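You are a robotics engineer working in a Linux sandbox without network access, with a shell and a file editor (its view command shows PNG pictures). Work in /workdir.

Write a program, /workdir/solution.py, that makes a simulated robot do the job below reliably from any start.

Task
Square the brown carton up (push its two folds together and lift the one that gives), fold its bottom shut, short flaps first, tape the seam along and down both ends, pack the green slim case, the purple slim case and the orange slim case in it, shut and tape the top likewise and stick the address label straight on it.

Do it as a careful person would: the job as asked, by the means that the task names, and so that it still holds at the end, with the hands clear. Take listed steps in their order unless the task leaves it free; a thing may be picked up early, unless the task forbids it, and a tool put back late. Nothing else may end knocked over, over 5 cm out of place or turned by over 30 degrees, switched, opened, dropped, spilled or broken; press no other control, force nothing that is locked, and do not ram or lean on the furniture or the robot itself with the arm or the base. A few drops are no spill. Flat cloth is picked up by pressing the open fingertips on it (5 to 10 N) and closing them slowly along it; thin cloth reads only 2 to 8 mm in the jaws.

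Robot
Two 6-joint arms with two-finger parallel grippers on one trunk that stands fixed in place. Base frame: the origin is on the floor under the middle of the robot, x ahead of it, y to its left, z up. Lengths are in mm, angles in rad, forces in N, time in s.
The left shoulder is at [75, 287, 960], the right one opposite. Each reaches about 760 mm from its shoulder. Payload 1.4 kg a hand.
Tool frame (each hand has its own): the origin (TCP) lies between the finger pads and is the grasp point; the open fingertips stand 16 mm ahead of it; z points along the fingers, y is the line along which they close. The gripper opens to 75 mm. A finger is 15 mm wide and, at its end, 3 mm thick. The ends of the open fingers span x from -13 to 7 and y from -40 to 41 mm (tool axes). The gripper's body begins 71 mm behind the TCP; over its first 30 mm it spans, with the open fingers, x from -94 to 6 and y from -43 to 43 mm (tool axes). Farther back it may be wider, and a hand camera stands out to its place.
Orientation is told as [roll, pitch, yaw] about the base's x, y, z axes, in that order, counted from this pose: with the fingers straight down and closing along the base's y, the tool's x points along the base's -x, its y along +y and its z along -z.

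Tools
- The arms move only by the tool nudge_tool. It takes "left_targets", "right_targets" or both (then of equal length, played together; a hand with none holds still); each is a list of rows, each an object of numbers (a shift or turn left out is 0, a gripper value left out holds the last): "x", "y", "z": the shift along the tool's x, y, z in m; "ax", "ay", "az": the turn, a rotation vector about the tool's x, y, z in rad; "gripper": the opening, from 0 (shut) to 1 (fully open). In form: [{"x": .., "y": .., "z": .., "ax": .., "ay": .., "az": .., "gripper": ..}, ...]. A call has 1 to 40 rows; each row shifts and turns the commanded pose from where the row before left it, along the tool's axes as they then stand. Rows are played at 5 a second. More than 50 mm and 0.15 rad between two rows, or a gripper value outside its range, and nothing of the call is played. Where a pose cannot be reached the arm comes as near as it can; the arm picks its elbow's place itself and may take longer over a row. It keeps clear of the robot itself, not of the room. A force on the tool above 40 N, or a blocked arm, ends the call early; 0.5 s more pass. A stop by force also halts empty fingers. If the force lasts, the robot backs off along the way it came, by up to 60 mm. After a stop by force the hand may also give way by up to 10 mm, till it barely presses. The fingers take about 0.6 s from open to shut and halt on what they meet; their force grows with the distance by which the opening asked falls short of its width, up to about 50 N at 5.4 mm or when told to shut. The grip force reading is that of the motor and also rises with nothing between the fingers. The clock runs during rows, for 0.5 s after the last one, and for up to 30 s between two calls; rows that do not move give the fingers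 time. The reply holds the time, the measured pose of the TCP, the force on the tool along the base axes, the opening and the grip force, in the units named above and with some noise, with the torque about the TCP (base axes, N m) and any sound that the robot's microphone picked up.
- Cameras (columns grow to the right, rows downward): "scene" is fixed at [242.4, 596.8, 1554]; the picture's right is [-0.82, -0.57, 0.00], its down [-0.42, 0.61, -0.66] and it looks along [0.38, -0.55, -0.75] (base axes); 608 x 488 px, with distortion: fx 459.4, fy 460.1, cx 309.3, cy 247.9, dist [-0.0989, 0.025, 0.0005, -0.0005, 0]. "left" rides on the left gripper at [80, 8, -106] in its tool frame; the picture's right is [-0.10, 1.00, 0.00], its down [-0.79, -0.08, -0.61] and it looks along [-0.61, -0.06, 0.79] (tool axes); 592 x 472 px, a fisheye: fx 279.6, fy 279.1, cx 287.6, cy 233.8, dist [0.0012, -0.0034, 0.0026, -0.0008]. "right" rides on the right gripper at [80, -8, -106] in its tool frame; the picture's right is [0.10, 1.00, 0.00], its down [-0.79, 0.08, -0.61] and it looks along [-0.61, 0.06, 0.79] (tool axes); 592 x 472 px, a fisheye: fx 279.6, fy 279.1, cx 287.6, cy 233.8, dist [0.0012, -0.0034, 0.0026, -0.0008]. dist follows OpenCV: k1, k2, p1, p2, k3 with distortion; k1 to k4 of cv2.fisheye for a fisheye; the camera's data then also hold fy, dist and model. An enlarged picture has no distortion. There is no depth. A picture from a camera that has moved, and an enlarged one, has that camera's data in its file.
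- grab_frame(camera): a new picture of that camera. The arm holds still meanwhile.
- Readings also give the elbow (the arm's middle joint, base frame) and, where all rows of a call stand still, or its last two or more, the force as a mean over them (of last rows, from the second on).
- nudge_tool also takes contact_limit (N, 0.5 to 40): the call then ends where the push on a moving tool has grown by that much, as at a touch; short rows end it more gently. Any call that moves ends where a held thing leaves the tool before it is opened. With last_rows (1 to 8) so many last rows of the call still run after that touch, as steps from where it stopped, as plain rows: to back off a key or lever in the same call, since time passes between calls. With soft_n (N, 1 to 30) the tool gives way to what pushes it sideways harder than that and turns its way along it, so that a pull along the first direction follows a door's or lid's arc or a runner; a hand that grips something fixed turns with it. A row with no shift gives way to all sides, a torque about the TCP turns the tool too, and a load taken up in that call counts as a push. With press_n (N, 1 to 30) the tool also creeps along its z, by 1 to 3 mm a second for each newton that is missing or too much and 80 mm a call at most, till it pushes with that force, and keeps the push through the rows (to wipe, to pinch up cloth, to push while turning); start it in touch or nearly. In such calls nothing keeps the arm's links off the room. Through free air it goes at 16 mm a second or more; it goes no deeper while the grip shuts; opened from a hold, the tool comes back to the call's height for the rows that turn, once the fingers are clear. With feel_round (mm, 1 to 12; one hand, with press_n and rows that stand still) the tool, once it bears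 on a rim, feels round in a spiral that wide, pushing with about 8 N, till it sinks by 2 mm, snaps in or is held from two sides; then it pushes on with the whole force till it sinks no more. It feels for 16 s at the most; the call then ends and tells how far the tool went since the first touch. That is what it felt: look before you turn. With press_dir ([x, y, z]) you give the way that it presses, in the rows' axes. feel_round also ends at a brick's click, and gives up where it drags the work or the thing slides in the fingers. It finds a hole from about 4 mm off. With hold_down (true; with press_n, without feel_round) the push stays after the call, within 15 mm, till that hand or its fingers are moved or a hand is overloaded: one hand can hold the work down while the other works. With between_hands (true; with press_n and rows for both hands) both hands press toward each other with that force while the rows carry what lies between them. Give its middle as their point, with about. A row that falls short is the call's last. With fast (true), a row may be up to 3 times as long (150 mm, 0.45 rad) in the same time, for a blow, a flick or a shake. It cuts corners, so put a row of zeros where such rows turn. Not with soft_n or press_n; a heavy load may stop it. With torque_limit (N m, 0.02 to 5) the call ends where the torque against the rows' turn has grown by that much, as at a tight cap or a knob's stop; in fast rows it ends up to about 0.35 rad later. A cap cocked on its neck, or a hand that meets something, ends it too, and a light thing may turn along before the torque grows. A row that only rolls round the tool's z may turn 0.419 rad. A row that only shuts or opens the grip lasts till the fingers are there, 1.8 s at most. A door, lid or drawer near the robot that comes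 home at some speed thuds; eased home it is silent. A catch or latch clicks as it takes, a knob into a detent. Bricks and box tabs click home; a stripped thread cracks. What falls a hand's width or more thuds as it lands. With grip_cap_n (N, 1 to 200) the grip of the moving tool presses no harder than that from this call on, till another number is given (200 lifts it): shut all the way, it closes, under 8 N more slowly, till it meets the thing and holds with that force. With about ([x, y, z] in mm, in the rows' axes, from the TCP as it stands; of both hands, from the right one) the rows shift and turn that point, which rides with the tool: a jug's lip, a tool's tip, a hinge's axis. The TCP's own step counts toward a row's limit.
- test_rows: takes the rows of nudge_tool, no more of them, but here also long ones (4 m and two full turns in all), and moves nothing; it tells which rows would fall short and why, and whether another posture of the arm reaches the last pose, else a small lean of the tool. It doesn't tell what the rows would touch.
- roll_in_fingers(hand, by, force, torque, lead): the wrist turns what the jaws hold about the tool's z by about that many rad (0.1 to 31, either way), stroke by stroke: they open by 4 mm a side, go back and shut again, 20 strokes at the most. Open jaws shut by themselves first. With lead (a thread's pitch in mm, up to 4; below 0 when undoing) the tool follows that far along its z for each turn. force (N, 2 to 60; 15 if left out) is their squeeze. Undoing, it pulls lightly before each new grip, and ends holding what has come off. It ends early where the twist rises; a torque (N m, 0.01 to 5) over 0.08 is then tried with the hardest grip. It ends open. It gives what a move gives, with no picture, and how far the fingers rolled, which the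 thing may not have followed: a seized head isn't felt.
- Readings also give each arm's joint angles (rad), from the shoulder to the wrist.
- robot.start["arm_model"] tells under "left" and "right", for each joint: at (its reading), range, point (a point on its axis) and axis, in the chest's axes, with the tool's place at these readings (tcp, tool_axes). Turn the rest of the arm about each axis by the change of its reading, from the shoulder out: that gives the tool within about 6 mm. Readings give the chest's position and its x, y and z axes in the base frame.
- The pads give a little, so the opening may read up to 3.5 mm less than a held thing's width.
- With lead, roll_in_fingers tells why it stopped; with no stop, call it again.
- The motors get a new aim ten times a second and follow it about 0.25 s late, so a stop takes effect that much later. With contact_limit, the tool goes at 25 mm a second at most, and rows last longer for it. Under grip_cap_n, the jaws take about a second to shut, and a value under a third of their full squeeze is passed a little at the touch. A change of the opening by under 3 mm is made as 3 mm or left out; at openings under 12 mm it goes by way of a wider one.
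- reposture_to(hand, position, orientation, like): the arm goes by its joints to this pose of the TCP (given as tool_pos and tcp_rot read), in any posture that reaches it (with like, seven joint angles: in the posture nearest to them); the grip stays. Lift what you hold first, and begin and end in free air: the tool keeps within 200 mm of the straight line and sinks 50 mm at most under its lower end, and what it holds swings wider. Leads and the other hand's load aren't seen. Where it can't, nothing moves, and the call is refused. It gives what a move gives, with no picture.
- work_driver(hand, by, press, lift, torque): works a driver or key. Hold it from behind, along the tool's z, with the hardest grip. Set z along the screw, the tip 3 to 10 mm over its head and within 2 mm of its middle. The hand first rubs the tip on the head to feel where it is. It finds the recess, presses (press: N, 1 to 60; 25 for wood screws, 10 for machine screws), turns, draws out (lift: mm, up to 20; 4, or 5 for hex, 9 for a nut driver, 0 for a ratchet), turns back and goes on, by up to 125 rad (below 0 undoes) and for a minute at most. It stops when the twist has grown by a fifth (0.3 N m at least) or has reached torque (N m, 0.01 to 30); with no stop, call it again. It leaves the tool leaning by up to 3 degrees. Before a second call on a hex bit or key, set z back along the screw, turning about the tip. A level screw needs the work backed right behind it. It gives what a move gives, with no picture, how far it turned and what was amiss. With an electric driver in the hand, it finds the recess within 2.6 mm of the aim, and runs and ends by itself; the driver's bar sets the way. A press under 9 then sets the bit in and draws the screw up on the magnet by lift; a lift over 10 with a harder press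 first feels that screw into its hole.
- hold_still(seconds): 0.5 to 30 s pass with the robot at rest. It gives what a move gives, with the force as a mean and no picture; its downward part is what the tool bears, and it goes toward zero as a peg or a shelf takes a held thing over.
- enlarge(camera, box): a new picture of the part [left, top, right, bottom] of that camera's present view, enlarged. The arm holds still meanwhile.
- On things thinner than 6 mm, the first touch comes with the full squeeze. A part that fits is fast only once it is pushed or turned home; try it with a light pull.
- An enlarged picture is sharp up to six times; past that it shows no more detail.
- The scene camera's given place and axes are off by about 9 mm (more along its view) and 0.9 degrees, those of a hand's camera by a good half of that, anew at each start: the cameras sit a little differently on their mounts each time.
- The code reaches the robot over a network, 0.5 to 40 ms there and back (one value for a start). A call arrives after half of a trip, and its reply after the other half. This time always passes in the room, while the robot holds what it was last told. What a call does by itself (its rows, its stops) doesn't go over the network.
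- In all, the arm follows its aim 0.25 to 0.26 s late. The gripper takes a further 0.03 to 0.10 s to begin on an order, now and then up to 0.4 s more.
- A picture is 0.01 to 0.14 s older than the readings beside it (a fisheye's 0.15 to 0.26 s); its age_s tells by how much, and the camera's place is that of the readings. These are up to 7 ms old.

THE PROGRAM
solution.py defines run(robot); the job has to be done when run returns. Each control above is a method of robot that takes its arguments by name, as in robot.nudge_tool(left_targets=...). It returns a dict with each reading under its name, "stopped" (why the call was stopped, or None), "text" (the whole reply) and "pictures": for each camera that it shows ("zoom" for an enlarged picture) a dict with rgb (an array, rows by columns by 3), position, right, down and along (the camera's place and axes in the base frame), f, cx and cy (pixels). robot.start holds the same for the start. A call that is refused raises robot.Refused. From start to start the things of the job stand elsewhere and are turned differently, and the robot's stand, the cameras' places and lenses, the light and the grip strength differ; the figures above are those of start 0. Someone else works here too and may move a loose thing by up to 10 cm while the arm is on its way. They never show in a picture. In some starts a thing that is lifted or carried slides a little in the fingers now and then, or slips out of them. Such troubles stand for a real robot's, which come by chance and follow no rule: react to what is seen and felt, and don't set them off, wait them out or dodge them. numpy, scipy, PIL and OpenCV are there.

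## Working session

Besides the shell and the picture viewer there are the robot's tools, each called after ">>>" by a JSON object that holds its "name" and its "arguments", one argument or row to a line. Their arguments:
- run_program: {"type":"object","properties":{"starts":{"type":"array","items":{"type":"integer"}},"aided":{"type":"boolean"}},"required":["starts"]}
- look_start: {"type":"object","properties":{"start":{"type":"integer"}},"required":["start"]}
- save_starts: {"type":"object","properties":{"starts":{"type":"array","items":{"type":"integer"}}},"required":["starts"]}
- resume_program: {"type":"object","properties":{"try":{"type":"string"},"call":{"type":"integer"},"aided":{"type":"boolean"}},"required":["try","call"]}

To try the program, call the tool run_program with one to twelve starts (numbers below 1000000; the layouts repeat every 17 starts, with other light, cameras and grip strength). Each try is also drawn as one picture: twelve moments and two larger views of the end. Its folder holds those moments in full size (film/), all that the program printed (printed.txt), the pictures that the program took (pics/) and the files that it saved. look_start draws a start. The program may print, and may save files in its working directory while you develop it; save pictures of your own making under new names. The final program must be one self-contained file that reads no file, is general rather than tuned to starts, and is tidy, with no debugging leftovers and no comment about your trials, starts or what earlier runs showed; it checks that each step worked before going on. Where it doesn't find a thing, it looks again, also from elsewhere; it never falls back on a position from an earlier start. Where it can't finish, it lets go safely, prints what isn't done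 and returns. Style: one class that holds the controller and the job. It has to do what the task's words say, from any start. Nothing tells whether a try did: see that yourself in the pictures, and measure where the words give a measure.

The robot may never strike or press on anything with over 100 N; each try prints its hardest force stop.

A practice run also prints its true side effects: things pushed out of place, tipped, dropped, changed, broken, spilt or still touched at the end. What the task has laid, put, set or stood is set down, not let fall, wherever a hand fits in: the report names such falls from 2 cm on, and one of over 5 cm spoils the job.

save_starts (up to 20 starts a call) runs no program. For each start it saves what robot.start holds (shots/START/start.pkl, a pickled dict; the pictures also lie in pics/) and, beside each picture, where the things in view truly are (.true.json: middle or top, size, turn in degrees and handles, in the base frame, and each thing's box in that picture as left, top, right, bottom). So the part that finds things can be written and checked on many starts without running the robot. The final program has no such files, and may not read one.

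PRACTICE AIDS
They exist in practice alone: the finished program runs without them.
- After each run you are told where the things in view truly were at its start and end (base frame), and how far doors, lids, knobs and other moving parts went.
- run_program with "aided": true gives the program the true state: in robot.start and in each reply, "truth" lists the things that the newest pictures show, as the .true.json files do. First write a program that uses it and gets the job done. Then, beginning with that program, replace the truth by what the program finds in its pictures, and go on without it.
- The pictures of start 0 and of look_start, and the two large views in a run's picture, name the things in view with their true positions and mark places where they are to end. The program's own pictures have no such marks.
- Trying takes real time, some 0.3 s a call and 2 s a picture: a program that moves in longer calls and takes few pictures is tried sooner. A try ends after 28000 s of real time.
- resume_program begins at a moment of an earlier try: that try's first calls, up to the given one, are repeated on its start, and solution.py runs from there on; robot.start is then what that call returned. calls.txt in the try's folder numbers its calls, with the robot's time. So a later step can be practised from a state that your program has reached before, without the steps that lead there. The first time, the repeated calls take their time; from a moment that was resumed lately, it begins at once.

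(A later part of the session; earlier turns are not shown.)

>>> {"name": "run_program", "arguments": {
  "starts": [85,86,87,88,90,91,96,97,98,99,100,101],
  "aided": false
}}

```text
start 85: the program ran to its end; ended at 1326 s after 879 calls; force stops 0; side effects: none; picture: runs/124_start85/film.png
truly, at the start (base frame, mm): brown carton middle [535.0, 235.0, 742.0], turned -90.0 degrees; green slim case middle [399.0, -202.0, 759.0], turned -61.0 degrees; brown carton inside top [490.0, 235.0, 828.0], turned -90.0 degrees; purple slim case middle [501.0, -175.0, 759.0], turned -90.0 degrees; orange slim case middle [604.0, -195.0, 759.0], turned 71.0 degrees; address label middle [705.0, -180.0, 815.0], turned -90.0 degrees; brown carton back bottom flap middle [441.0, 65.0, 752.0], turned to 0.0 degrees (shut 90.0, open 0.0); brown carton right bottom flap middle [445.0, 40.0, 745.0], turned to -0.0 degrees (shut 90.0, open 0.0); brown carton front bottom flap middle [441.0, 235.0, 742.0], turned to 0.0 degrees (shut 90.0, open 0.0); brown carton left bottom flap middle [445.0, 260.0, 749.0], turned to 0.0 degrees (shut 90.0, open 0.0); brown carton back wall middle [535.0, 65.0, 752.0], turned to 178.0 degrees (shut 90.0, open 0.0); brown carton left wall middle [535.0, 260.0, 749.0], turned to 2.0 degrees (shut 90.0, open 0.0); brown carton back top flap middle [629.0, 65.0, 752.0], turned to 0.0 degrees (shut 90.0, open 0.0); brown carton front top flap middle [629.0, 235.0, 742.0], turned to 0.0 degrees (shut 90.0, open 0.0); brown carton left top flap middle [625.0, 260.0, 749.0], turned to 0.0 degrees (shut 90.0, open 0.0); label feeder middle [731.0, -180.0, 777.0], turned -90.0 degrees
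truly, at the end (base frame, mm): brown carton middle [396.0, 141.0, 792.0], turned 29.0 degrees; address label middle [414.0, 97.0, 845.0], turned -61.0 degrees; brown carton left top flap middle [378.0, 31.0, 839.0], turned to 89.8 degrees (shut 90.0, open 0.0); brown carton left wall middle [340.0, 10.0, 792.0], turned to 90.0 degrees (shut 90.0, open 0.0); brown carton back top flap middle [459.0, 26.0, 843.0], turned to 89.9 degrees (shut 90.0, open 0.0); brown carton back wall middle [480.0, -12.0, 792.0], turned to 90.0 degrees (shut 90.0, open 0.0); brown carton front top flap middle [416.0, 103.0, 843.0], turned to 90.1 degrees (shut 90.0, open 0.0)
truly, parts that move: brown carton back bottom flap turns from 90 (shut) to 0 (open) degrees: 0 at the start, -6.6 to 90.3 on the way, 90 at the end; brown carton right bottom flap turns from 90 (shut) to 0 (open) degrees: -0 at the start, -0 to 123.2 on the way, 89.7 at the end; brown carton front bottom flap turns from 90 (shut) to 0 (open) degrees: 0 at the start, -5.9 to 90.3 on the way, 90 at the end; brown carton left bottom flap turns from 90 (shut) to 0 (open) degrees: 0 at the start, -0.6 to 114.3 on the way, 89.7 at the end; brown carton back wall turns from 90 (shut) to 0 (open) degrees: 178 at the start, 45.1 to 178 on the way, 90 at the end; brown carton left wall turns from 90 (shut) to 0 (open) degrees: 2 at the start, 2 to 134.9 on the way, 90 at the end; brown carton back top flap turns from 90 (shut) to 0 (open) degrees: 0 at the start, -7 to 90.3 on the way, 89.9 at the end; brown carton front top flap turns from 90 (shut) to 0 (open) degrees: 0 at the start, -7.8 to 90.3 on the way, 90.1 at the end
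The carton is packed, taped and labelled.

start 86: the program ran to its end; ended at 1413 s after 952 calls; force stops 0; side effects: none; picture: runs/124_start86/film.png
truly, at the start (base frame, mm): brown carton middle [450.0, 197.0, 742.0], turned -86.0 degrees; green slim case middle [240.0, -240.0, 759.0], turned -87.0 degrees; brown carton inside top [405.0, 193.0, 828.0], turned -86.0 degrees; purple slim case middle [324.0, -247.0, 759.0], turned -86.0 degrees; orange slim case middle [419.0, -191.0, 759.0], turned -74.0 degrees; address label middle [542.0, -197.0, 815.0], turned -119.0 degrees; brown carton back bottom flap middle [369.0, 20.0, 752.0], turned to 0.0 degrees (shut 90.0, open 0.0); brown carton front bottom flap middle [356.0, 190.0, 742.0], turned to 0.0 degrees (shut 90.0, open 0.0); brown carton left bottom flap middle [358.0, 215.0, 749.0], turned to 0.0 degrees (shut 90.0, open 0.0); brown carton back wall middle [462.0, 27.0, 752.0], turned to 178.0 degrees (shut 90.0, open 0.0); label feeder middle [565.0, -210.0, 777.0], turned -119.0 degrees; brown carton left wall middle [448.0, 222.0, 749.0], turned to 2.0 degrees (shut 90.0, open 0.0); brown carton back top flap middle [556.0, 34.0, 752.0], turned to 0.0 degrees (shut 90.0, open 0.0); brown carton front top flap middle [543.0, 204.0, 742.0], turned to 0.0 degrees (shut 90.0, open 0.0); brown carton left top flap middle [537.0, 229.0, 749.0], turned to 0.0 degrees (shut 90.0, open 0.0)
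truly, at the end (base frame, mm): brown carton middle [345.0, 124.0, 792.0], turned 25.0 degrees; address label middle [361.0, 83.0, 845.0], turned -65.0 degrees; brown carton left top flap middle [320.0, 16.0, 839.0], turned to 89.9 degrees (shut 90.0, open 0.0); brown carton left wall middle [281.0, -2.0, 792.0], turned to 89.8 degrees (shut 90.0, open 0.0); brown carton back top flap middle [401.0, 6.0, 843.0], turned to 90.1 degrees (shut 90.0, open 0.0); brown carton back wall middle [419.0, -33.0, 792.0], turned to 90.2 degrees (shut 90.0, open 0.0); red tape gun middle [508.0, 442.0, 769.0], turned 21.0 degrees; label feeder middle [565.0, -210.0, 777.0], turned -119.0 degrees; brown carton front top flap middle [363.0, 85.0, 843.0], turned to 90.1 degrees (shut 90.0, open 0.0); brown carton right top flap middle [444.0, 75.0, 839.0], turned to 89.9 degrees (shut 90.0, open 0.0)
truly, parts that move: brown carton back bottom flap turns from 90 (shut) to 0 (open) degrees: 0 at the start, -5.8 to 90.3 on the way, 90 at the end; brown carton front bottom flap turns from 90 (shut) to 0 (open) degrees: 0 at the start, -5.4 to 90.3 on the way, 90 at the end; brown carton left bottom flap turns from 90 (shut) to 0 (open) degrees: 0 at the start, -0.4 to 116 on the way, 89.7 at the end; brown carton back wall turns from 90 (shut) to 0 (open) degrees: 178 at the start, 45 to 178 on the way, 90.2 at the end; brown carton left wall turns from 90 (shut) to 0 (open) degrees: 2 at the start, 2 to 135 on the way, 89.8 at the end; brown carton back top flap turns from 90 (shut) to 0 (open) degrees: 0 at the start, -5.9 to 90.3 on the way, 90.1 at the end; brown carton front top flap turns from 90 (shut) to 0 (open) degrees: 0 at the start, -6.7 to 90.3 on the way, 90.1 at the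 end; brown carton left top flap turns from 90 (shut) to 0 (open) degrees: 0 at the start, -0.6 to 117.9 on the way, 89.9 at the end
Trouble: the tape gun slipped in the fingers.
The carton is packed, taped and labelled.

start 87: the program ran to its end; ended at 1587 s after 1088 calls; force stops 0; side effects: none; picture: runs/124_start87/film.png
truly, at the start (base frame, mm): brown carton middle [356.0, 221.0, 742.0], turned -66.0 degrees; green slim case middle [278.0, -229.0, 759.0], turned -87.0 degrees; brown carton inside top [316.0, 202.0, 828.0], turned -66.0 degrees; purple slim case middle [351.0, -175.0, 759.0], turned -90.0 degrees; orange slim case middle [428.0, -169.0, 759.0], turned 81.0 degrees; address label middle [542.0, -159.0, 815.0], turned -107.0 degrees; brown carton left wall middle [346.0, 243.0, 749.0], turned to 2.0 degrees (shut 90.0, open 0.0); brown carton left bottom flap middle [264.0, 206.0, 749.0], turned to 0.0 degrees (shut 90.0, open 0.0); brown carton front bottom flap middle [271.0, 182.0, 742.0], turned to 0.0 degrees (shut 90.0, open 0.0); brown carton back wall middle [426.0, 66.0, 752.0], turned to 178.0 degrees (shut 90.0, open 0.0); brown carton left top flap middle [428.0, 280.0, 749.0], turned to 0.0 degrees (shut 90.0, open 0.0); brown carton front top flap middle [442.0, 259.0, 742.0], turned to 0.0 degrees (shut 90.0, open 0.0); brown carton back bottom flap middle [340.0, 27.0, 752.0], turned to 0.0 degrees (shut 90.0, open 0.0); brown carton back top flap middle [512.0, 104.0, 752.0], turned to 0.0 degrees (shut 90.0, open 0.0); brown carton right bottom flap middle [354.0, 6.0, 745.0], turned to -0.0 degrees (shut 90.0, open 0.0); label feeder middle [566.0, -167.0, 777.0], turned -107.0 degrees
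truly, at the end (base frame, mm): brown carton middle [347.0, 151.0, 792.0], turned 31.0 degrees; address label middle [366.0, 109.0, 845.0], turned -59.0 degrees; brown carton left top flap middle [333.0, 41.0, 839.0], turned to 89.9 degrees (shut 90.0, open 0.0); brown carton left wall middle [297.0, 18.0, 792.0], turned to 90.0 degrees (shut 90.0, open 0.0); brown carton back top flap middle [415.0, 39.0, 843.0], turned to 90.1 degrees (shut 90.0, open 0.0); red tape gun middle [425.0, 496.0, 769.0], turned -3.0 degrees; brown carton back wall middle [437.0, 2.0, 792.0], turned to 90.0 degrees (shut 90.0, open 0.0); label feeder middle [566.0, -167.0, 777.0], turned -107.0 degrees; brown carton front top flap middle [369.0, 114.0, 843.0], turned to 90.1 degrees (shut 90.0, open 0.0); brown carton right top flap middle [451.0, 112.0, 839.0], turned to 89.9 degrees (shut 90.0, open 0.0)
truly, parts that move: brown carton left wall turns from 90 (shut) to 0 (open) degrees: 2 at the start, 2 to 135 on the way, 90 at the end; brown carton left bottom flap turns from 90 (shut) to 0 (open) degrees: 0 at the start, -0.9 to 113.5 on the way, 89.7 at the end; brown carton front bottom flap turns from 90 (shut) to 0 (open) degrees: 0 at the start, -5.8 to 90.3 on the way, 90 at the end; brown carton back wall turns from 90 (shut) to 0 (open) degrees: 178 at the start, 45 to 178 on the way, 90 at the end; brown carton left top flap turns from 90 (shut) to 0 (open) degrees: 0 at the start, -0.2 to 120 on the way, 89.9 at the end; brown carton front top flap turns from 90 (shut) to 0 (open) degrees: 0 at the start, -5.9 to 90.3 on the way, 90.1 at the end; brown carton back bottom flap turns from 90 (shut) to 0 (open) degrees: 0 at the start, -5.5 to 90.3 on the way, 90 at the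 end; brown carton back top flap turns from 90 (shut) to 0 (open) degrees: 0 at the start, -5.7 to 90.3 on the way, 90.1 at the end
Trouble: the arms were stopped: stopped in row 7 (right hand): the held thing left the tool; the commanded pose is now the measured one.
Trouble: the orange case stuck in the fingers.
Trouble: the tape gun slipped in the fingers.
The carton is packed, taped and labelled.

start 88: the program ran to its end; ended at 1333 s after 889 calls; force stops 0; side effects: none; picture: runs/124_start88/film.png
truly, at the start (base frame, mm): brown carton middle [466.0, 136.0, 742.0], turned -83.0 degrees; green slim case middle [365.0, -257.0, 759.0], turned -88.0 degrees; brown carton inside top [422.0, 130.0, 828.0], turned -83.0 degrees; purple slim case middle [467.0, -264.0, 759.0], turned -88.0 degrees; orange slim case middle [626.0, -216.0, 759.0], turned 99.0 degrees; address label middle [720.0, -280.0, 815.0], turned -88.0 degrees; brown carton front bottom flap middle [373.0, 124.0, 742.0], turned to 0.0 degrees (shut 90.0, open 0.0); brown carton left bottom flap middle [374.0, 150.0, 749.0], turned to 0.0 degrees (shut 90.0, open 0.0); brown carton back bottom flap middle [393.0, -44.0, 752.0], turned to 0.0 degrees (shut 90.0, open 0.0); brown carton left wall middle [463.0, 161.0, 749.0], turned to 2.0 degrees (shut 90.0, open 0.0); brown carton back wall middle [487.0, -33.0, 752.0], turned to 178.0 degrees (shut 90.0, open 0.0); brown carton left top flap middle [552.0, 172.0, 749.0], turned to 0.0 degrees (shut 90.0, open 0.0); brown carton front top flap middle [559.0, 147.0, 742.0], turned to 0.0 degrees (shut 90.0, open 0.0); brown carton back top flap middle [580.0, -22.0, 752.0], turned to 0.0 degrees (shut 90.0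, open 0.0)
truly, at the end (base frame, mm): brown carton middle [369.0, 140.0, 792.0], turned 28.0 degrees; address label middle [387.0, 99.0, 845.0], turned -63.0 degrees; brown carton left top flap middle [348.0, 31.0, 839.0], turned to 89.9 degrees (shut 90.0, open 0.0); brown carton left wall middle [310.0, 11.0, 792.0], turned to 90.0 degrees (shut 90.0, open 0.0); brown carton back top flap middle [429.0, 24.0, 843.0], turned to 90.1 degrees (shut 90.0, open 0.0); brown carton back wall middle [449.0, -14.0, 792.0], turned to 90.0 degrees (shut 90.0, open 0.0); red tape gun middle [499.0, 386.0, 769.0], turned 16.0 degrees; brown carton front top flap middle [389.0, 101.0, 843.0], turned to 90.1 degrees (shut 90.0, open 0.0); brown carton right top flap middle [470.0, 95.0, 839.0], turned to 89.9 degrees (shut 90.0, open 0.0)
truly, parts that move: brown carton front bottom flap turns from 90 (shut) to 0 (open) degrees: 0 at the start, -5.5 to 90.3 on the way, 90 at the end; brown carton left bottom flap turns from 90 (shut) to 0 (open) degrees: 0 at the start, -0.8 to 113.8 on the way, 89.7 at the end; brown carton back bottom flap turns from 90 (shut) to 0 (open) degrees: 0 at the start, -5.5 to 90.3 on the way, 90 at the end; brown carton left wall turns from 90 (shut) to 0 (open) degrees: 2 at the start, 2 to 135 on the way, 90 at the end; brown carton back wall turns from 90 (shut) to 0 (open) degrees: 178 at the start, 45 to 178 on the way, 90 at the end; brown carton left top flap turns from 90 (shut) to 0 (open) degrees: 0 at the start, -1.1 to 116 on the way, 89.9 at the end; brown carton front top flap turns from 90 (shut) to 0 (open) degrees: 0 at the start, -6 to 90.3 on the way, 90.1 at the end; brown carton back top flap turns from 90 (shut) to 0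 (open) degrees: 0 at the start, -6.4 to 90.3 on the way, 90.1 at the end
The carton is packed, taped and labelled.

start 90: the program ran to its end; ended at 1324 s after 902 calls; force stops 0; side effects: none; picture: runs/124_start90/film.png
truly, at the start (base frame, mm): brown carton middle [489.0, 241.0, 742.0], turned -98.0 degrees; green slim case middle [329.0, -151.0, 759.0], turned -91.0 degrees; brown carton inside top [445.0, 247.0, 828.0], turned -98.0 degrees; purple slim case middle [409.0, -195.0, 759.0], turned -92.0 degrees; orange slim case middle [487.0, -153.0, 759.0], turned -88.0 degrees; address label middle [595.0, -196.0, 815.0], turned -56.0 degrees; brown carton front bottom flap middle [396.0, 254.0, 742.0], turned to 0.0 degrees (shut 90.0, open 0.0); brown carton left bottom flap middle [403.0, 278.0, 749.0], turned to 0.0 degrees (shut 90.0, open 0.0); brown carton back bottom flap middle [373.0, 85.0, 752.0], turned to 0.0 degrees (shut 90.0, open 0.0); brown carton right bottom flap middle [374.0, 60.0, 745.0], turned to -0.0 degrees (shut 90.0, open 0.0); brown carton left wall middle [492.0, 266.0, 749.0], turned to 2.0 degrees (shut 90.0, open 0.0); brown carton back wall middle [466.0, 73.0, 752.0], turned to 178.0 degrees (shut 90.0, open 0.0); brown carton left top flap middle [581.0, 255.0, 749.0], turned to 0.0 degrees (shut 90.0, open 0.0); brown carton front top flap middle [582.0, 229.0, 742.0], turned to 0.0 degrees (shut 90.0, open 0.0); brown carton back top flap middle [559.0, 61.0, 752.0], turned to 0.0 degrees (shut 90.0, open 0.0); label feeder middle [616.0, -181.0, 777.0], turned -56.0 degrees
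truly, at the end (base frame, mm): brown carton middle [364.0, 139.0, 792.0], turned 23.0 degrees; address label middle [378.0, 99.0, 845.0], turned -68.0 degrees; brown carton left top flap middle [335.0, 32.0, 839.0], turned to 89.9 degrees (shut 90.0, open 0.0); brown carton left wall middle [296.0, 15.0, 792.0], turned to 90.0 degrees (shut 90.0, open 0.0); brown carton back top flap middle [415.0, 18.0, 843.0], turned to 90.1 degrees (shut 90.0, open 0.0); brown carton back wall middle [432.0, -21.0, 792.0], turned to 90.0 degrees (shut 90.0, open 0.0); red tape gun middle [494.0, 513.0, 769.0], turned 20.0 degrees; brown carton front top flap middle [381.0, 99.0, 843.0], turned to 90.1 degrees (shut 90.0, open 0.0); label feeder middle [617.0, -181.0, 777.0], turned -56.0 degrees; brown carton right top flap middle [462.0, 86.0, 839.0], turned to 89.9 degrees (shut 90.0, open 0.0)
truly, parts that move: brown carton front bottom flap turns from 90 (shut) to 0 (open) degrees: 0 at the start, -6.9 to 90.3 on the way, 90 at the end; brown carton left bottom flap turns from 90 (shut) to 0 (open) degrees: 0 at the start, -0.2 to 115.3 on the way, 89.7 at the end; brown carton back bottom flap turns from 90 (shut) to 0 (open) degrees: 0 at the start, -7.3 to 90.3 on the way, 90 at the end; brown carton right bottom flap turns from 90 (shut) to 0 (open) degrees: -0 at the start, -0 to 120.8 on the way, 89.8 at the end; brown carton left wall turns from 90 (shut) to 0 (open) degrees: 2 at the start, 2 to 133.6 on the way, 90 at the end; brown carton back wall turns from 90 (shut) to 0 (open) degrees: 178 at the start, 46.4 to 178 on the way, 90 at the end; brown carton left top flap turns from 90 (shut) to 0 (open) degrees: 0 at the start, -2 to 117.8 on the way, 89.9 at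 the end; brown carton front top flap turns from 90 (shut) to 0 (open) degrees: 0 at the start, -6 to 90.3 on the way, 90.1 at the end
The carton is packed, taped and labelled.

start 91: the program ran to its end; ended at 1321 s after 882 calls; force stops 0; side effects: none; picture: runs/124_start91/film.png
truly, at the start (base frame, mm): brown carton middle [514.0, 188.0, 742.0], turned -97.0 degrees; green slim case middle [299.0, -258.0, 759.0], turned -104.0 degrees; brown carton inside top [470.0, 194.0, 828.0], turned -97.0 degrees; purple slim case middle [405.0, -214.0, 759.0], turned -85.0 degrees; orange slim case middle [536.0, -206.0, 759.0], turned -105.0 degrees; address label middle [666.0, -165.0, 815.0], turned -115.0 degrees; brown carton back bottom flap middle [400.0, 31.0, 752.0], turned to 0.0 degrees (shut 90.0, open 0.0); brown carton right bottom flap middle [401.0, 6.0, 745.0], turned to -0.0 degrees (shut 90.0, open 0.0); brown carton front bottom flap middle [421.0, 200.0, 742.0], turned to 0.0 degrees (shut 90.0, open 0.0); brown carton left bottom flap middle [428.0, 224.0, 749.0], turned to 0.0 degrees (shut 90.0, open 0.0); brown carton back wall middle [493.0, 20.0, 752.0], turned to 178.0 degrees (shut 90.0, open 0.0); brown carton left wall middle [517.0, 213.0, 749.0], turned to 2.0 degrees (shut 90.0, open 0.0); brown carton back top flap middle [586.0, 8.0, 752.0], turned to 0.0 degrees (shut 90.0, open 0.0)
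truly, at the end (base frame, mm): brown carton middle [352.0, 143.0, 792.0], turned 24.0 degrees; address label middle [368.0, 102.0, 845.0], turned -68.0 degrees; brown carton left top flap middle [323.0, 36.0, 839.0], turned to 89.9 degrees (shut 90.0, open 0.0); red tape gun middle [428.0, 500.0, 769.0], turned 21.0 degrees; brown carton back top flap middle [403.0, 23.0, 843.0], turned to 90.1 degrees (shut 90.0, open 0.0); brown carton left wall middle [284.0, 19.0, 792.0], turned to 90.2 degrees (shut 90.0, open 0.0); brown carton back wall middle [421.0, -16.0, 792.0], turned to 89.8 degrees (shut 90.0, open 0.0); brown carton front top flap middle [369.0, 104.0, 843.0], turned to 90.2 degrees (shut 90.0, open 0.0); brown carton right top flap middle [449.0, 91.0, 839.0], turned to 89.9 degrees (shut 90.0, open 0.0)
truly, parts that move: brown carton back bottom flap turns from 90 (shut) to 0 (open) degrees: 0 at the start, -7 to 90.3 on the way, 90 at the end; brown carton right bottom flap turns from 90 (shut) to 0 (open) degrees: -0 at the start, -0.3 to 121.8 on the way, 89.7 at the end; brown carton front bottom flap turns from 90 (shut) to 0 (open) degrees: 0 at the start, -7.2 to 90.3 on the way, 90 at the end; brown carton left bottom flap turns from 90 (shut) to 0 (open) degrees: 0 at the start, 0 to 111.1 on the way, 89.7 at the end; brown carton back wall turns from 90 (shut) to 0 (open) degrees: 178 at the start, 45 to 178 on the way, 89.8 at the end; brown carton left wall turns from 90 (shut) to 0 (open) degrees: 2 at the start, 2 to 135 on the way, 90.2 at the end; brown carton back top flap turns from 90 (shut) to 0 (open) degrees: 0 at the start, -7.1 to 90.3 on the way, 90.1 at the end; brown carton left top flap turns from 90 (shut) to 0 (open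) degrees: 0 at the start, -2.1 to 117.9 on the way, 89.9 at the end
Trouble: the orange case was not found.
The carton is packed, taped and labelled.

start 96: the program ran to its end; ended at 1277 s after 851 calls; force stops 0; side effects: none; picture: runs/124_start96/film.png
truly, at the start (base frame, mm): green slim case middle [343.0, -229.0, 759.0], turned -107.0 degrees; brown carton inside top [519.0, 244.0, 828.0], turned -107.0 degrees; purple slim case middle [451.0, -175.0, 759.0], turned -90.0 degrees; orange slim case middle [535.0, -175.0, 759.0], turned -90.0 degrees; address label middle [655.0, -180.0, 815.0], turned -90.0 degrees; brown carton back bottom flap middle [421.0, 97.0, 752.0], turned to 0.0 degrees (shut 90.0, open 0.0); brown carton right bottom flap middle [417.0, 72.0, 745.0], turned to -0.0 degrees (shut 90.0, open 0.0); brown carton front bottom flap middle [472.0, 259.0, 742.0], turned to 0.0 degrees (shut 90.0, open 0.0); brown carton left bottom flap middle [484.0, 282.0, 749.0], turned to 0.0 degrees (shut 90.0, open 0.0); brown carton back wall middle [511.0, 69.0, 752.0], turned to 178.0 degrees (shut 90.0, open 0.0); brown carton right wall middle [503.0, 44.0, 745.0], turned to 2.0 degrees (shut 90.0, open 0.0); brown carton left wall middle [569.0, 255.0, 749.0], turned to 2.0 degrees (shut 90.0, open 0.0); brown carton back top flap middle [600.0, 40.0, 752.0], turned to 0.0 degrees (shut 90.0, open 0.0); brown carton front top flap middle [651.0, 202.0, 742.0], turned to 0.0 degrees (shut 90.0, open 0.0); brown carton left top flap middle [655.0, 227.0, 749.0], turned to 0.0 degrees (shut 90.0, open 0.0); red tape gun middle [519.0, 484.0, 769.0], turned 10.0 degrees
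truly, at the end (base frame, mm): brown carton middle [347.0, 152.0, 792.0], turned 27.0 degrees; address label middle [364.0, 112.0, 845.0], turned -63.0 degrees; brown carton left top flap middle [326.0, 42.0, 839.0], turned to 89.9 degrees (shut 90.0, open 0.0); brown carton left wall middle [287.0, 23.0, 792.0], turned to 90.2 degrees (shut 90.0, open 0.0); brown carton back top flap middle [406.0, 35.0, 843.0], turned to 90.1 degrees (shut 90.0, open 0.0); brown carton back wall middle [426.0, -3.0, 792.0], turned to 89.8 degrees (shut 90.0, open 0.0); brown carton front top flap middle [367.0, 113.0, 843.0], turned to 90.2 degrees (shut 90.0, open 0.0); red tape gun middle [514.0, 484.0, 769.0], turned 13.0 degrees; brown carton right top flap middle [447.0, 106.0, 839.0], turned to 89.9 degrees (shut 90.0, open 0.0)
truly, parts that move: brown carton back bottom flap turns from 90 (shut) to 0 (open) degrees: 0 at the start, -5.2 to 90.3 on the way, 90 at the end; brown carton right bottom flap turns from 90 (shut) to 0 (open) degrees: -0 at the start, -0 to 121.6 on the way, 89.7 at the end; brown carton front bottom flap turns from 90 (shut) to 0 (open) degrees: 0 at the start, -5.7 to 90.3 on the way, 90 at the end; brown carton left bottom flap turns from 90 (shut) to 0 (open) degrees: 0 at the start, -0.6 to 113.7 on the way, 89.7 at the end; brown carton back wall turns from 90 (shut) to 0 (open) degrees: 178 at the start, 45 to 178 on the way, 89.8 at the end; brown carton right wall turns from 90 (shut) to 0 (open) degrees: 2 at the start, 2 to 135 on the way, 90.2 at the end; brown carton left wall turns from 90 (shut) to 0 (open) degrees: 2 at the start, 2 to 135 on the way, 90.2 at the end; brown carton back top flap turns from 90 (shut) to 0 (open)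 degrees: 0 at the start, -6.3 to 90.3 on the way, 90.1 at the end
The carton is packed, taped and labelled.

start 97: the program ran to its end; ended at 941 s after 628 calls; force stops 0; side effects: parcel purple was dropped, not set down; purple slim case was let fall 10 cm into its place; picture: runs/124_start97/film.png
truly, at the start (base frame, mm): brown carton middle [471.0, 208.0, 742.0], turned -73.0 degrees; green slim case middle [318.0, -255.0, 759.0], turned 87.0 degrees; brown carton inside top [428.0, 195.0, 828.0], turned -73.0 degrees; purple slim case middle [437.0, -316.0, 759.0], turned -121.0 degrees; orange slim case middle [492.0, -133.0, 759.0], turned 26.0 degrees; address label middle [651.0, -179.0, 815.0], turned -50.0 degrees; brown carton front bottom flap middle [381.0, 181.0, 742.0], turned to 0.0 degrees (shut 90.0, open 0.0); brown carton left bottom flap middle [378.0, 206.0, 749.0], turned to 0.0 degrees (shut 90.0, open 0.0); brown carton back bottom flap middle [431.0, 18.0, 752.0], turned to 0.0 degrees (shut 90.0, open 0.0); brown carton left wall middle [464.0, 232.0, 749.0], turned to 2.0 degrees (shut 90.0, open 0.0); brown carton back wall middle [520.0, 45.0, 752.0], turned to 178.0 degrees (shut 90.0, open 0.0); brown carton left top flap middle [550.0, 258.0, 749.0], turned to 0.0 degrees (shut 90.0, open 0.0); brown carton front top flap middle [561.0, 235.0, 742.0], turned to 0.0 degrees (shut 90.0, open 0.0); brown carton back top flap middle [610.0, 73.0, 752.0], turned to 0.0 degrees (shut 90.0, open 0.0); label feeder middle [671.0, -162.0, 777.0], turned -50.0 degrees
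truly, at the end (base frame, mm): brown carton middle [403.0, 129.0, 792.0], turned -5.0 degrees; green slim case middle [410.0, 73.0, 766.0], turned -4.0 degrees; purple slim case middle [457.0, 8.0, 824.0], turned -149.0 degrees; orange slim case middle [492.0, -133.0, 759.0], turned 26.0 degrees; address label middle [651.0, -179.0, 815.0], turned -50.0 degrees; brown carton back top flap middle [388.0, -42.0, 886.0], turned to 2.8 degrees (shut 90.0, open 0.0); brown carton back wall middle [388.0, -44.0, 793.0], turned to 90.4 degrees (shut 90.0, open 0.0); brown carton left top flap middle [284.0, 52.0, 882.0], turned to -0.4 degrees (shut 90.0, open 0.0); red tape gun middle [496.0, 495.0, 769.0], turned 20.0 degrees; brown carton front top flap middle [403.0, 128.0, 886.0], turned to 0.7 degrees (shut 90.0, open 0.0); brown carton left wall middle [284.0, 52.0, 792.0], turned to 89.6 degrees (shut 90.0, open 0.0); brown carton right top flap middle [508.0, 32.0, 882.0], turned to -1.6 degrees (shut 90.0, open 0.0); brown carton left bottom flap middle [327.0, 49.0, 746.0], turned to 89.8 degrees (shut 90.0, open 0.0)
truly, parts that move: brown carton front bottom flap turns from 90 (shut) to 0 (open) degrees: 0 at the start, -6.8 to 90.3 on the way, 90 at the end; brown carton left bottom flap turns from 90 (shut) to 0 (open) degrees: 0 at the start, -0.4 to 110.7 on the way, 89.8 at the end; brown carton back bottom flap turns from 90 (shut) to 0 (open) degrees: 0 at the start, -6.1 to 90.3 on the way, 90.1 at the end; brown carton left wall turns from 90 (shut) to 0 (open) degrees: 2 at the start, 2 to 134.5 on the way, 89.6 at the end; brown carton back wall turns from 90 (shut) to 0 (open) degrees: 178 at the start, 45.5 to 178 on the way, 90.4 at the end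; brown carton left top flap turns from 90 (shut) to 0 (open) degrees: 0 at the start, -0.4 to 0.1 on the way, -0.4 at the end; brown carton front top flap turns from 90 (shut) to 0 (open) degrees: 0 at the start, -2.4 to 3.5 on the way, 0.7 at the end; brown carton back top flap turns from 90 (shut) to 0 (open) degrees: 0 at the start, -0.4 to 15.2 on the way, 2.8 at the end
Trouble: the arms were stopped: stopped in row 6 (right hand): the held thing left the tool; the commanded pose is now the measured one.
Trouble: the purple case was not found.
Trouble: the purple case was not found.
Trouble: the purple case was not found.
Not done: packing the cases, shutting and taping the top, sticking the label on.

start 98: the program ran to its end; ended at 1389 s after 931 calls; force stops 0; side effects: none; picture: runs/124_start98/film.png
truly, at the start (base frame, mm): brown carton middle [527.0, 230.0, 742.0], turned -101.0 degrees; green slim case middle [343.0, -290.0, 759.0], turned 97.0 degrees; brown carton inside top [483.0, 239.0, 828.0], turned -101.0 degrees; purple slim case middle [433.0, -161.0, 759.0], turned -79.0 degrees; orange slim case middle [541.0, -141.0, 759.0], turned -85.0 degrees; address label middle [626.0, -148.0, 815.0], turned -90.0 degrees; brown carton back bottom flap middle [401.0, 82.0, 752.0], turned to 0.0 degrees (shut 90.0, open 0.0); brown carton front bottom flap middle [435.0, 249.0, 742.0], turned to 0.0 degrees (shut 90.0, open 0.0); brown carton back wall middle [493.0, 63.0, 752.0], turned to 178.0 degrees (shut 90.0, open 0.0); brown carton left bottom flap middle [443.0, 272.0, 749.0], turned to 0.0 degrees (shut 90.0, open 0.0); brown carton left wall middle [531.0, 255.0, 749.0], turned to 2.0 degrees (shut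 90.0, open 0.0); brown carton back top flap middle [585.0, 45.0, 752.0], turned to 0.0 degrees (shut 90.0, open 0.0); brown carton front top flap middle [618.0, 212.0, 742.0], turned to 0.0 degrees (shut 90.0, open 0.0); brown carton left top flap middle [620.0, 237.0, 749.0], turned to 0.0 degrees (shut 90.0, open 0.0)
truly, at the end (base frame, mm): brown carton middle [370.0, 123.0, 792.0], turned 27.0 degrees; address label middle [388.0, 84.0, 845.0], turned -63.0 degrees; brown carton left top flap middle [349.0, 14.0, 839.0], turned to 89.9 degrees (shut 90.0, open 0.0); brown carton left wall middle [310.0, -6.0, 792.0], turned to 89.8 degrees (shut 90.0, open 0.0); brown carton back top flap middle [430.0, 7.0, 843.0], turned to 90.1 degrees (shut 90.0, open 0.0); brown carton back wall middle [450.0, -32.0, 792.0], turned to 90.2 degrees (shut 90.0, open 0.0); brown carton front top flap middle [390.0, 84.0, 843.0], turned to 90.1 degrees (shut 90.0, open 0.0); brown carton right top flap middle [471.0, 77.0, 839.0], turned to 89.9 degrees (shut 90.0, open 0.0)
truly, parts that move: brown carton back bottom flap turns from 90 (shut) to 0 (open) degrees: 0 at the start, -5.7 to 90.3 on the way, 90 at the end; brown carton front bottom flap turns from 90 (shut) to 0 (open) degrees: 0 at the start, -5.3 to 90.3 on the way, 90 at the end; brown carton back wall turns from 90 (shut) to 0 (open) degrees: 178 at the start, 46.1 to 178 on the way, 90.2 at the end; brown carton left bottom flap turns from 90 (shut) to 0 (open) degrees: 0 at the start, -0.7 to 116.2 on the way, 89.7 at the end; brown carton left wall turns from 90 (shut) to 0 (open) degrees: 2 at the start, 2 to 133.9 on the way, 89.8 at the end; brown carton back top flap turns from 90 (shut) to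 0 (open) degrees: 0 at the start, -6.6 to 90.3 on the way, 90.1 at the end; brown carton front top flap turns from 90 (shut) to 0 (open) degrees: 0 at the start, -6.8 to 90.3 on the way, 90.1 at the end; brown carton left top flap turns from 90 (shut) to 0 (open) degrees: 0 at the start, -1.9 to 119.4 on the way, 89.9 at the end
The carton is packed, taped and labelled.

start 99: the program ran to its end; ended at 1426 s after 961 calls; force stops 0; side effects: none; picture: runs/124_start99/film.png
truly, at the start (base frame, mm): brown carton middle [473.0, 176.0, 742.0], turned -102.0 degrees; green slim case middle [363.0, -171.0, 759.0], turned 84.0 degrees; brown carton inside top [429.0, 185.0, 828.0], turned -102.0 degrees; purple slim case middle [458.0, -237.0, 759.0], turned -85.0 degrees; orange slim case middle [533.0, -243.0, 759.0], turned -90.0 degrees; address label middle [629.0, -176.0, 815.0], turned -72.0 degrees; brown carton right bottom flap middle [344.0, 4.0, 745.0], turned to -0.0 degrees (shut 90.0, open 0.0); brown carton back bottom flap middle [346.0, 29.0, 752.0], turned to 0.0 degrees (shut 90.0, open 0.0); brown carton back wall middle [438.0, 10.0, 752.0], turned to 178.0 degrees (shut 90.0, open 0.0); brown carton front bottom flap middle [381.0, 195.0, 742.0], turned to 0.0 degrees (shut 90.0, open 0.0); brown carton left bottom flap middle [390.0, 219.0, 749.0], turned to 0.0 degrees (shut 90.0, open 0.0); brown carton left wall middle [478.0, 200.0, 749.0], turned to 2.0 degrees (shut 90.0, open 0.0); brown carton back top flap middle [529.0, -10.0, 752.0], turned to 0.0 degrees (shut 90.0, open 0.0); brown carton left top flap middle [566.0, 182.0, 749.0], turned to 0.0 degrees (shut 90.0, open 0.0); brown carton front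 top flap middle [565.0, 156.0, 742.0], turned to 0.0 degrees (shut 90.0, open 0.0); label feeder middle [654.0, -168.0, 777.0], turned -72.0 degrees
truly, at the end (base frame, mm): brown carton middle [339.0, 142.0, 792.0], turned 27.0 degrees; address label middle [357.0, 100.0, 845.0], turned -63.0 degrees; brown carton left top flap middle [318.0, 33.0, 839.0], turned to 89.9 degrees (shut 90.0, open 0.0); brown carton left wall middle [279.0, 14.0, 792.0], turned to 90.3 degrees (shut 90.0, open 0.0); brown carton back top flap middle [398.0, 26.0, 843.0], turned to 90.1 degrees (shut 90.0, open 0.0); brown carton back wall middle [418.0, -13.0, 792.0], turned to 89.7 degrees (shut 90.0, open 0.0); brown carton front top flap middle [359.0, 104.0, 843.0], turned to 90.2 degrees (shut 90.0, open 0.0); red tape gun middle [515.0, 421.0, 769.0], turned 18.0 degrees; brown carton right top flap middle [440.0, 96.0, 839.0], turned to 89.9 degrees (shut 90.0, open 0.0)
truly, parts that move: brown carton right bottom flap turns from 90 (shut) to 0 (open) degrees: -0 at the start, -0 to 120.9 on the way, 89.7 at the end; brown carton back bottom flap turns from 90 (shut) to 0 (open) degrees: 0 at the start, -5.3 to 90.3 on the way, 90 at the end; brown carton back wall turns from 90 (shut) to 0 (open) degrees: 178 at the start, 45 to 178 on the way, 89.7 at the end; brown carton front bottom flap turns from 90 (shut) to 0 (open) degrees: 0 at the start, -6.1 to 90.3 on the way, 90 at the end; brown carton left bottom flap turns from 90 (shut) to 0 (open) degrees: 0 at the start, -0.5 to 110.6 on the way, 89.7 at the end; brown carton left wall turns from 90 (shut) to 0 (open) degrees: 2 at the start, 2 to 135 on the way, 90.3 at the end; brown carton back top flap turns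 from 90 (shut) to 0 (open) degrees: 0 at the start, -6.9 to 90.3 on the way, 90.1 at the end; brown carton left top flap turns from 90 (shut) to 0 (open) degrees: 0 at the start, -1.7 to 116.1 on the way, 89.9 at the end
The carton is packed, taped and labelled.

start 100: the program ran to its end; ended at 1179 s after 814 calls; force stops 0; side effects: none; picture: runs/124_start100/film.png
truly, at the start (base frame, mm): brown carton middle [447.0, 240.0, 742.0], turned -103.0 degrees; green slim case middle [306.0, -162.0, 759.0], turned -98.0 degrees; brown carton inside top [404.0, 250.0, 828.0], turned -103.0 degrees; purple slim case middle [440.0, -188.0, 759.0], turned -172.0 degrees; orange slim case middle [641.0, 48.0, 759.0], turned -72.0 degrees; address label middle [625.0, -177.0, 815.0], turned -114.0 degrees; brown carton back bottom flap middle [319.0, 95.0, 752.0], turned to 0.0 degrees (shut 90.0, open 0.0); brown carton right bottom flap middle [317.0, 69.0, 745.0], turned to -0.0 degrees (shut 90.0, open 0.0); brown carton back wall middle [410.0, 74.0, 752.0], turned to 178.0 degrees (shut 90.0, open 0.0); brown carton right wall middle [405.0, 50.0, 745.0], turned to 2.0 degrees (shut 90.0, open 0.0); brown carton front bottom flap middle [356.0, 261.0, 742.0], turned to 0.0 degrees (shut 90.0, open 0.0); brown carton left bottom flap middle [365.0, 284.0, 749.0], turned to 0.0 degrees (shut 90.0, open 0.0); brown carton left wall middle [453.0, 265.0, 749.0], turned to 2.0 degrees (shut 90.0, open 0.0); brown carton back top flap middle [502.0, 54.0, 752.0], turned to 0.0 degrees (shut 90.0, open 0.0); brown carton right top flap middle [493.0, 30.0, 745.0], turned to -0.0 degrees (shut 90.0, open 0.0); brown carton front top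 flap middle [539.0, 220.0, 742.0], turned to 0.0 degrees (shut 90.0, open 0.0)
truly, at the end (base frame, mm): brown carton middle [387.0, -86.0, 915.0], turned 40.0 degrees; brown carton inside top [358.0, -52.0, 829.0], turned 40.0 degrees; orange slim case middle [528.0, -241.0, 759.0], turned -90.0 degrees; address label middle [625.0, -177.0, 815.0], turned -114.0 degrees; brown carton left wall middle [301.0, -158.0, 828.0], turned to 90.1 degrees (shut 90.0, open 0.0); brown carton left top flap middle [357.0, -227.0, 829.0], turned to -1.3 degrees (shut 90.0, open 0.0); brown carton front top flap middle [447.0, -158.0, 916.0], turned to -1.1 degrees (shut 90.0, open 0.0); brown carton left bottom flap middle [304.0, -94.0, 828.0], turned to 89.7 degrees (shut 90.0, open 0.0); brown carton front bottom flap middle [354.0, -47.0, 872.0], turned to 89.9 degrees (shut 90.0, open 0.0); brown carton back bottom flap middle [354.0, -47.0, 785.0], turned to 89.9 degrees (shut 90.0, open 0.0); brown carton right bottom flap middle [410.0, -6.0, 829.0], turned to 89.7 degrees (shut 90.0, open 0.0); brown carton back wall middle [387.0, -86.0, 742.0], turned to 89.9 degrees (shut 90.0, open 0.0); brown carton back top flap middle [446.0, -159.0, 743.0], turned to 1.1 degrees (shut 90.0, open 0.0); brown carton right wall middle [473.0, -15.0, 828.0], turned to 90.1 degrees (shut 90.0, open 0.0); brown carton right top flap middle [531.0, -84.0, 829.0], turned to -0.9 degrees (shut 90.0, open 0.0); red tape gun middle [504.0, 507.0, 769.0], turned 18.0 degrees
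truly, parts that move: brown carton back bottom flap turns from 90 (shut) to 0 (open) degrees: 0 at the start, -6.3 to 90.3 on the way, 89.9 at the end; brown carton right bottom flap turns from 90 (shut) to 0 (open) degrees: -0 at the start, -0.5 to 121.9 on the way, 89.7 at the end; brown carton back wall turns from 90 (shut) to 0 (open) degrees: 178 at the start, 45 to 178 on the way, 89.9 at the end; brown carton right wall turns from 90 (shut) to 0 (open) degrees: 2 at the start, 2 to 135 on the way, 90.1 at the end; brown carton front bottom flap turns from 90 (shut) to 0 (open) degrees: 0 at the start, -6.9 to 90.3 on the way, 89.9 at the end; brown carton left bottom flap turns from 90 (shut) to 0 (open) degrees: 0 at the start, -1 to 115.6 on the way, 89.7 at the end; brown carton left wall turns from 90 (shut) to 0 (open) degrees: 2 at the start, 2 to 135 on the way, 90.1 at the end; brown carton back top flap turns from 90 (shut) to 0 (open) degrees: 0 at the start, -6.5 to 13.9 on the way, 1.1 at the end
Trouble: the orange case stuck in the fingers.
Trouble: a hand missed its flap.
Trouble: a hand missed its flap.
Trouble: a hand missed its flap.
Not done: packing the cases, shutting and taping the top, sticking the label on.

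start 101: the program ran to its end; ended at 1397 s after 951 calls; force stops 0; side effects: none; picture: runs/124_start101/film.png
truly, at the start (base frame, mm): brown carton middle [485.0, 185.0, 742.0], turned -90.0 degrees; green slim case middle [367.0, -225.0, 759.0], turned -90.0 degrees; brown carton inside top [440.0, 185.0, 828.0], turned -90.0 degrees; purple slim case middle [451.0, -225.0, 759.0], turned -90.0 degrees; orange slim case middle [535.0, -225.0, 759.0], turned -90.0 degrees; address label middle [655.0, -230.0, 815.0], turned -90.0 degrees; brown carton front bottom flap middle [391.0, 185.0, 742.0], turned to 0.0 degrees (shut 90.0, open 0.0); brown carton left bottom flap middle [395.0, 210.0, 749.0], turned to 0.0 degrees (shut 90.0, open 0.0); brown carton back bottom flap middle [391.0, 15.0, 752.0], turned to 0.0 degrees (shut 90.0, open 0.0); brown carton right bottom flap middle [395.0, -10.0, 745.0], turned to -0.0 degrees (shut 90.0, open 0.0); brown carton left wall middle [485.0, 210.0, 749.0], turned to 2.0 degrees (shut 90.0, open 0.0); brown carton back wall middle [485.0, 15.0, 752.0], turned to 178.0 degrees (shut 90.0, open 0.0); brown carton right wall middle [485.0, -10.0, 745.0], turned to 2.0 degrees (shut 90.0, open 0.0); brown carton left top flap middle [575.0, 210.0, 749.0], turned to 0.0 degrees (shut 90.0, open 0.0); brown carton front top flap middle [579.0, 185.0, 742.0], turned to 0.0 degrees (shut 90.0, open 0.0); brown carton back top flap middle [579.0, 15.0, 752.0], turned to 0.0 degrees (shut 90.0, open 0.0)
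truly, at the end (base frame, mm): brown carton middle [393.0, 122.0, 792.0], turned 28.0 degrees; address label middle [413.0, 83.0, 845.0], turned -62.0 degrees; brown carton left top flap middle [372.0, 13.0, 839.0], turned to 89.9 degrees (shut 90.0, open 0.0); brown carton left wall middle [334.0, -7.0, 792.0], turned to 90.4 degrees (shut 90.0, open 0.0); brown carton back top flap middle [453.0, 6.0, 843.0], turned to 90.1 degrees (shut 90.0, open 0.0); brown carton back wall middle [473.0, -32.0, 792.0], turned to 89.6 degrees (shut 90.0, open 0.0); red tape gun middle [520.0, 434.0, 769.0], turned 10.0 degrees; brown carton front top flap middle [413.0, 84.0, 843.0], turned to 90.2 degrees (shut 90.0, open 0.0)
truly, parts that move: brown carton front bottom flap turns from 90 (shut) to 0 (open) degrees: 0 at the start, -5.5 to 90.3 on the way, 90 at the end; brown carton left bottom flap turns from 90 (shut) to 0 (open) degrees: 0 at the start, -0.9 to 117.7 on the way, 89.7 at the end; brown carton back bottom flap turns from 90 (shut) to 0 (open) degrees: 0 at the start, -5.5 to 90.3 on the way, 90.1 at the end; brown carton right bottom flap turns from 90 (shut) to 0 (open) degrees: -0 at the start, -0.6 to 125 on the way, 89.8 at the end; brown carton left wall turns from 90 (shut) to 0 (open) degrees: 2 at the start, 2 to 135 on the way, 90.4 at the end; brown carton back wall turns from 90 (shut) to 0 (open) degrees: 178 at the start, 45 to 178 on the way, 89.6 at the end; brown carton right wall turns from 90 (shut) to 0 (open) degrees: 2 at the start, 2 to 135 on the way, 90.4 at the end; brown carton left top flap turns from 90 (shut) to 0 (open) degrees: 0 at the start, -3 to 122.1 on the way, 89.9 at the end
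Trouble: the hand did not get down round the green case.
The carton is packed, taped and labelled.
```

```bash
cd /workdir
ls runs/124_start100 runs/124_start100/pics | head -20; ls runs/124_start100/pics | wc -l; grep -n "hold_still" runs/124_start100/calls.txt runs/124_start97/calls.txt runs/124_start87/calls.txt runs/124_start91/calls.txt | cut -c1-70
```

```text
runs/124_start100:
calls.txt
film
film.png
pics
printed.txt
solution.py

runs/124_start100/pics:
000_left.json
000_left.png
000_right.json
000_right.png
000_scene.json
000_scene.png
005_scene.json
005_scene.png
007_left.json
007_left.png
010_left.json
646
runs/124_start100/calls.txt:102:102 191.2 s hold_still
runs/124_start100/calls.txt:209:209 352.5 s hold_still
runs/124_start100/calls.txt:715:715 1021.4 s hold_still
runs/124_start100/calls.txt:740:740 1063.3 s hold_still
runs/124_start100/calls.txt:764:764 1098.9 s hold_still
runs/124_start100/calls.txt:784:784 1131.5 s hold_still
runs/124_start97/calls.txt:103:103 192.3 s hold_still
runs/124_start97/calls.txt:210:210 355.7 s hold_still
runs/124_start97/calls.txt:496:496 759.4 s hold_still
runs/124_start97/calls.txt:531:531 810.7 s hold_still
runs/124_start97/calls.txt:565:565 856.8 s hold_still
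runs/124_start97/calls.txt:599:599 902.0 s hold_still
runs/124_start87/calls.txt:105:105 191.1 s hold_still
runs/124_start87/calls.txt:214:214 352.6 s hold_still
runs/124_start87/calls.txt:510:510 754.0 s hold_still
runs/124_start87/calls.txt:625:625 906.7 s hold_still
runs/124_start87/calls.txt:760:760 1086.5 s hold_still
runs/124_start87/calls.txt:842:842 1204.4 s hold_still
runs/124_start91/calls.txt:78:78 139.1 s hold_still
runs/124_start91/calls.txt:140:140 239.1 s hold_still
runs/124_start91/calls.txt:245:245 397.6 s hold_still
runs/124_start91/calls.txt:642:642 944.6 s hold_still
```

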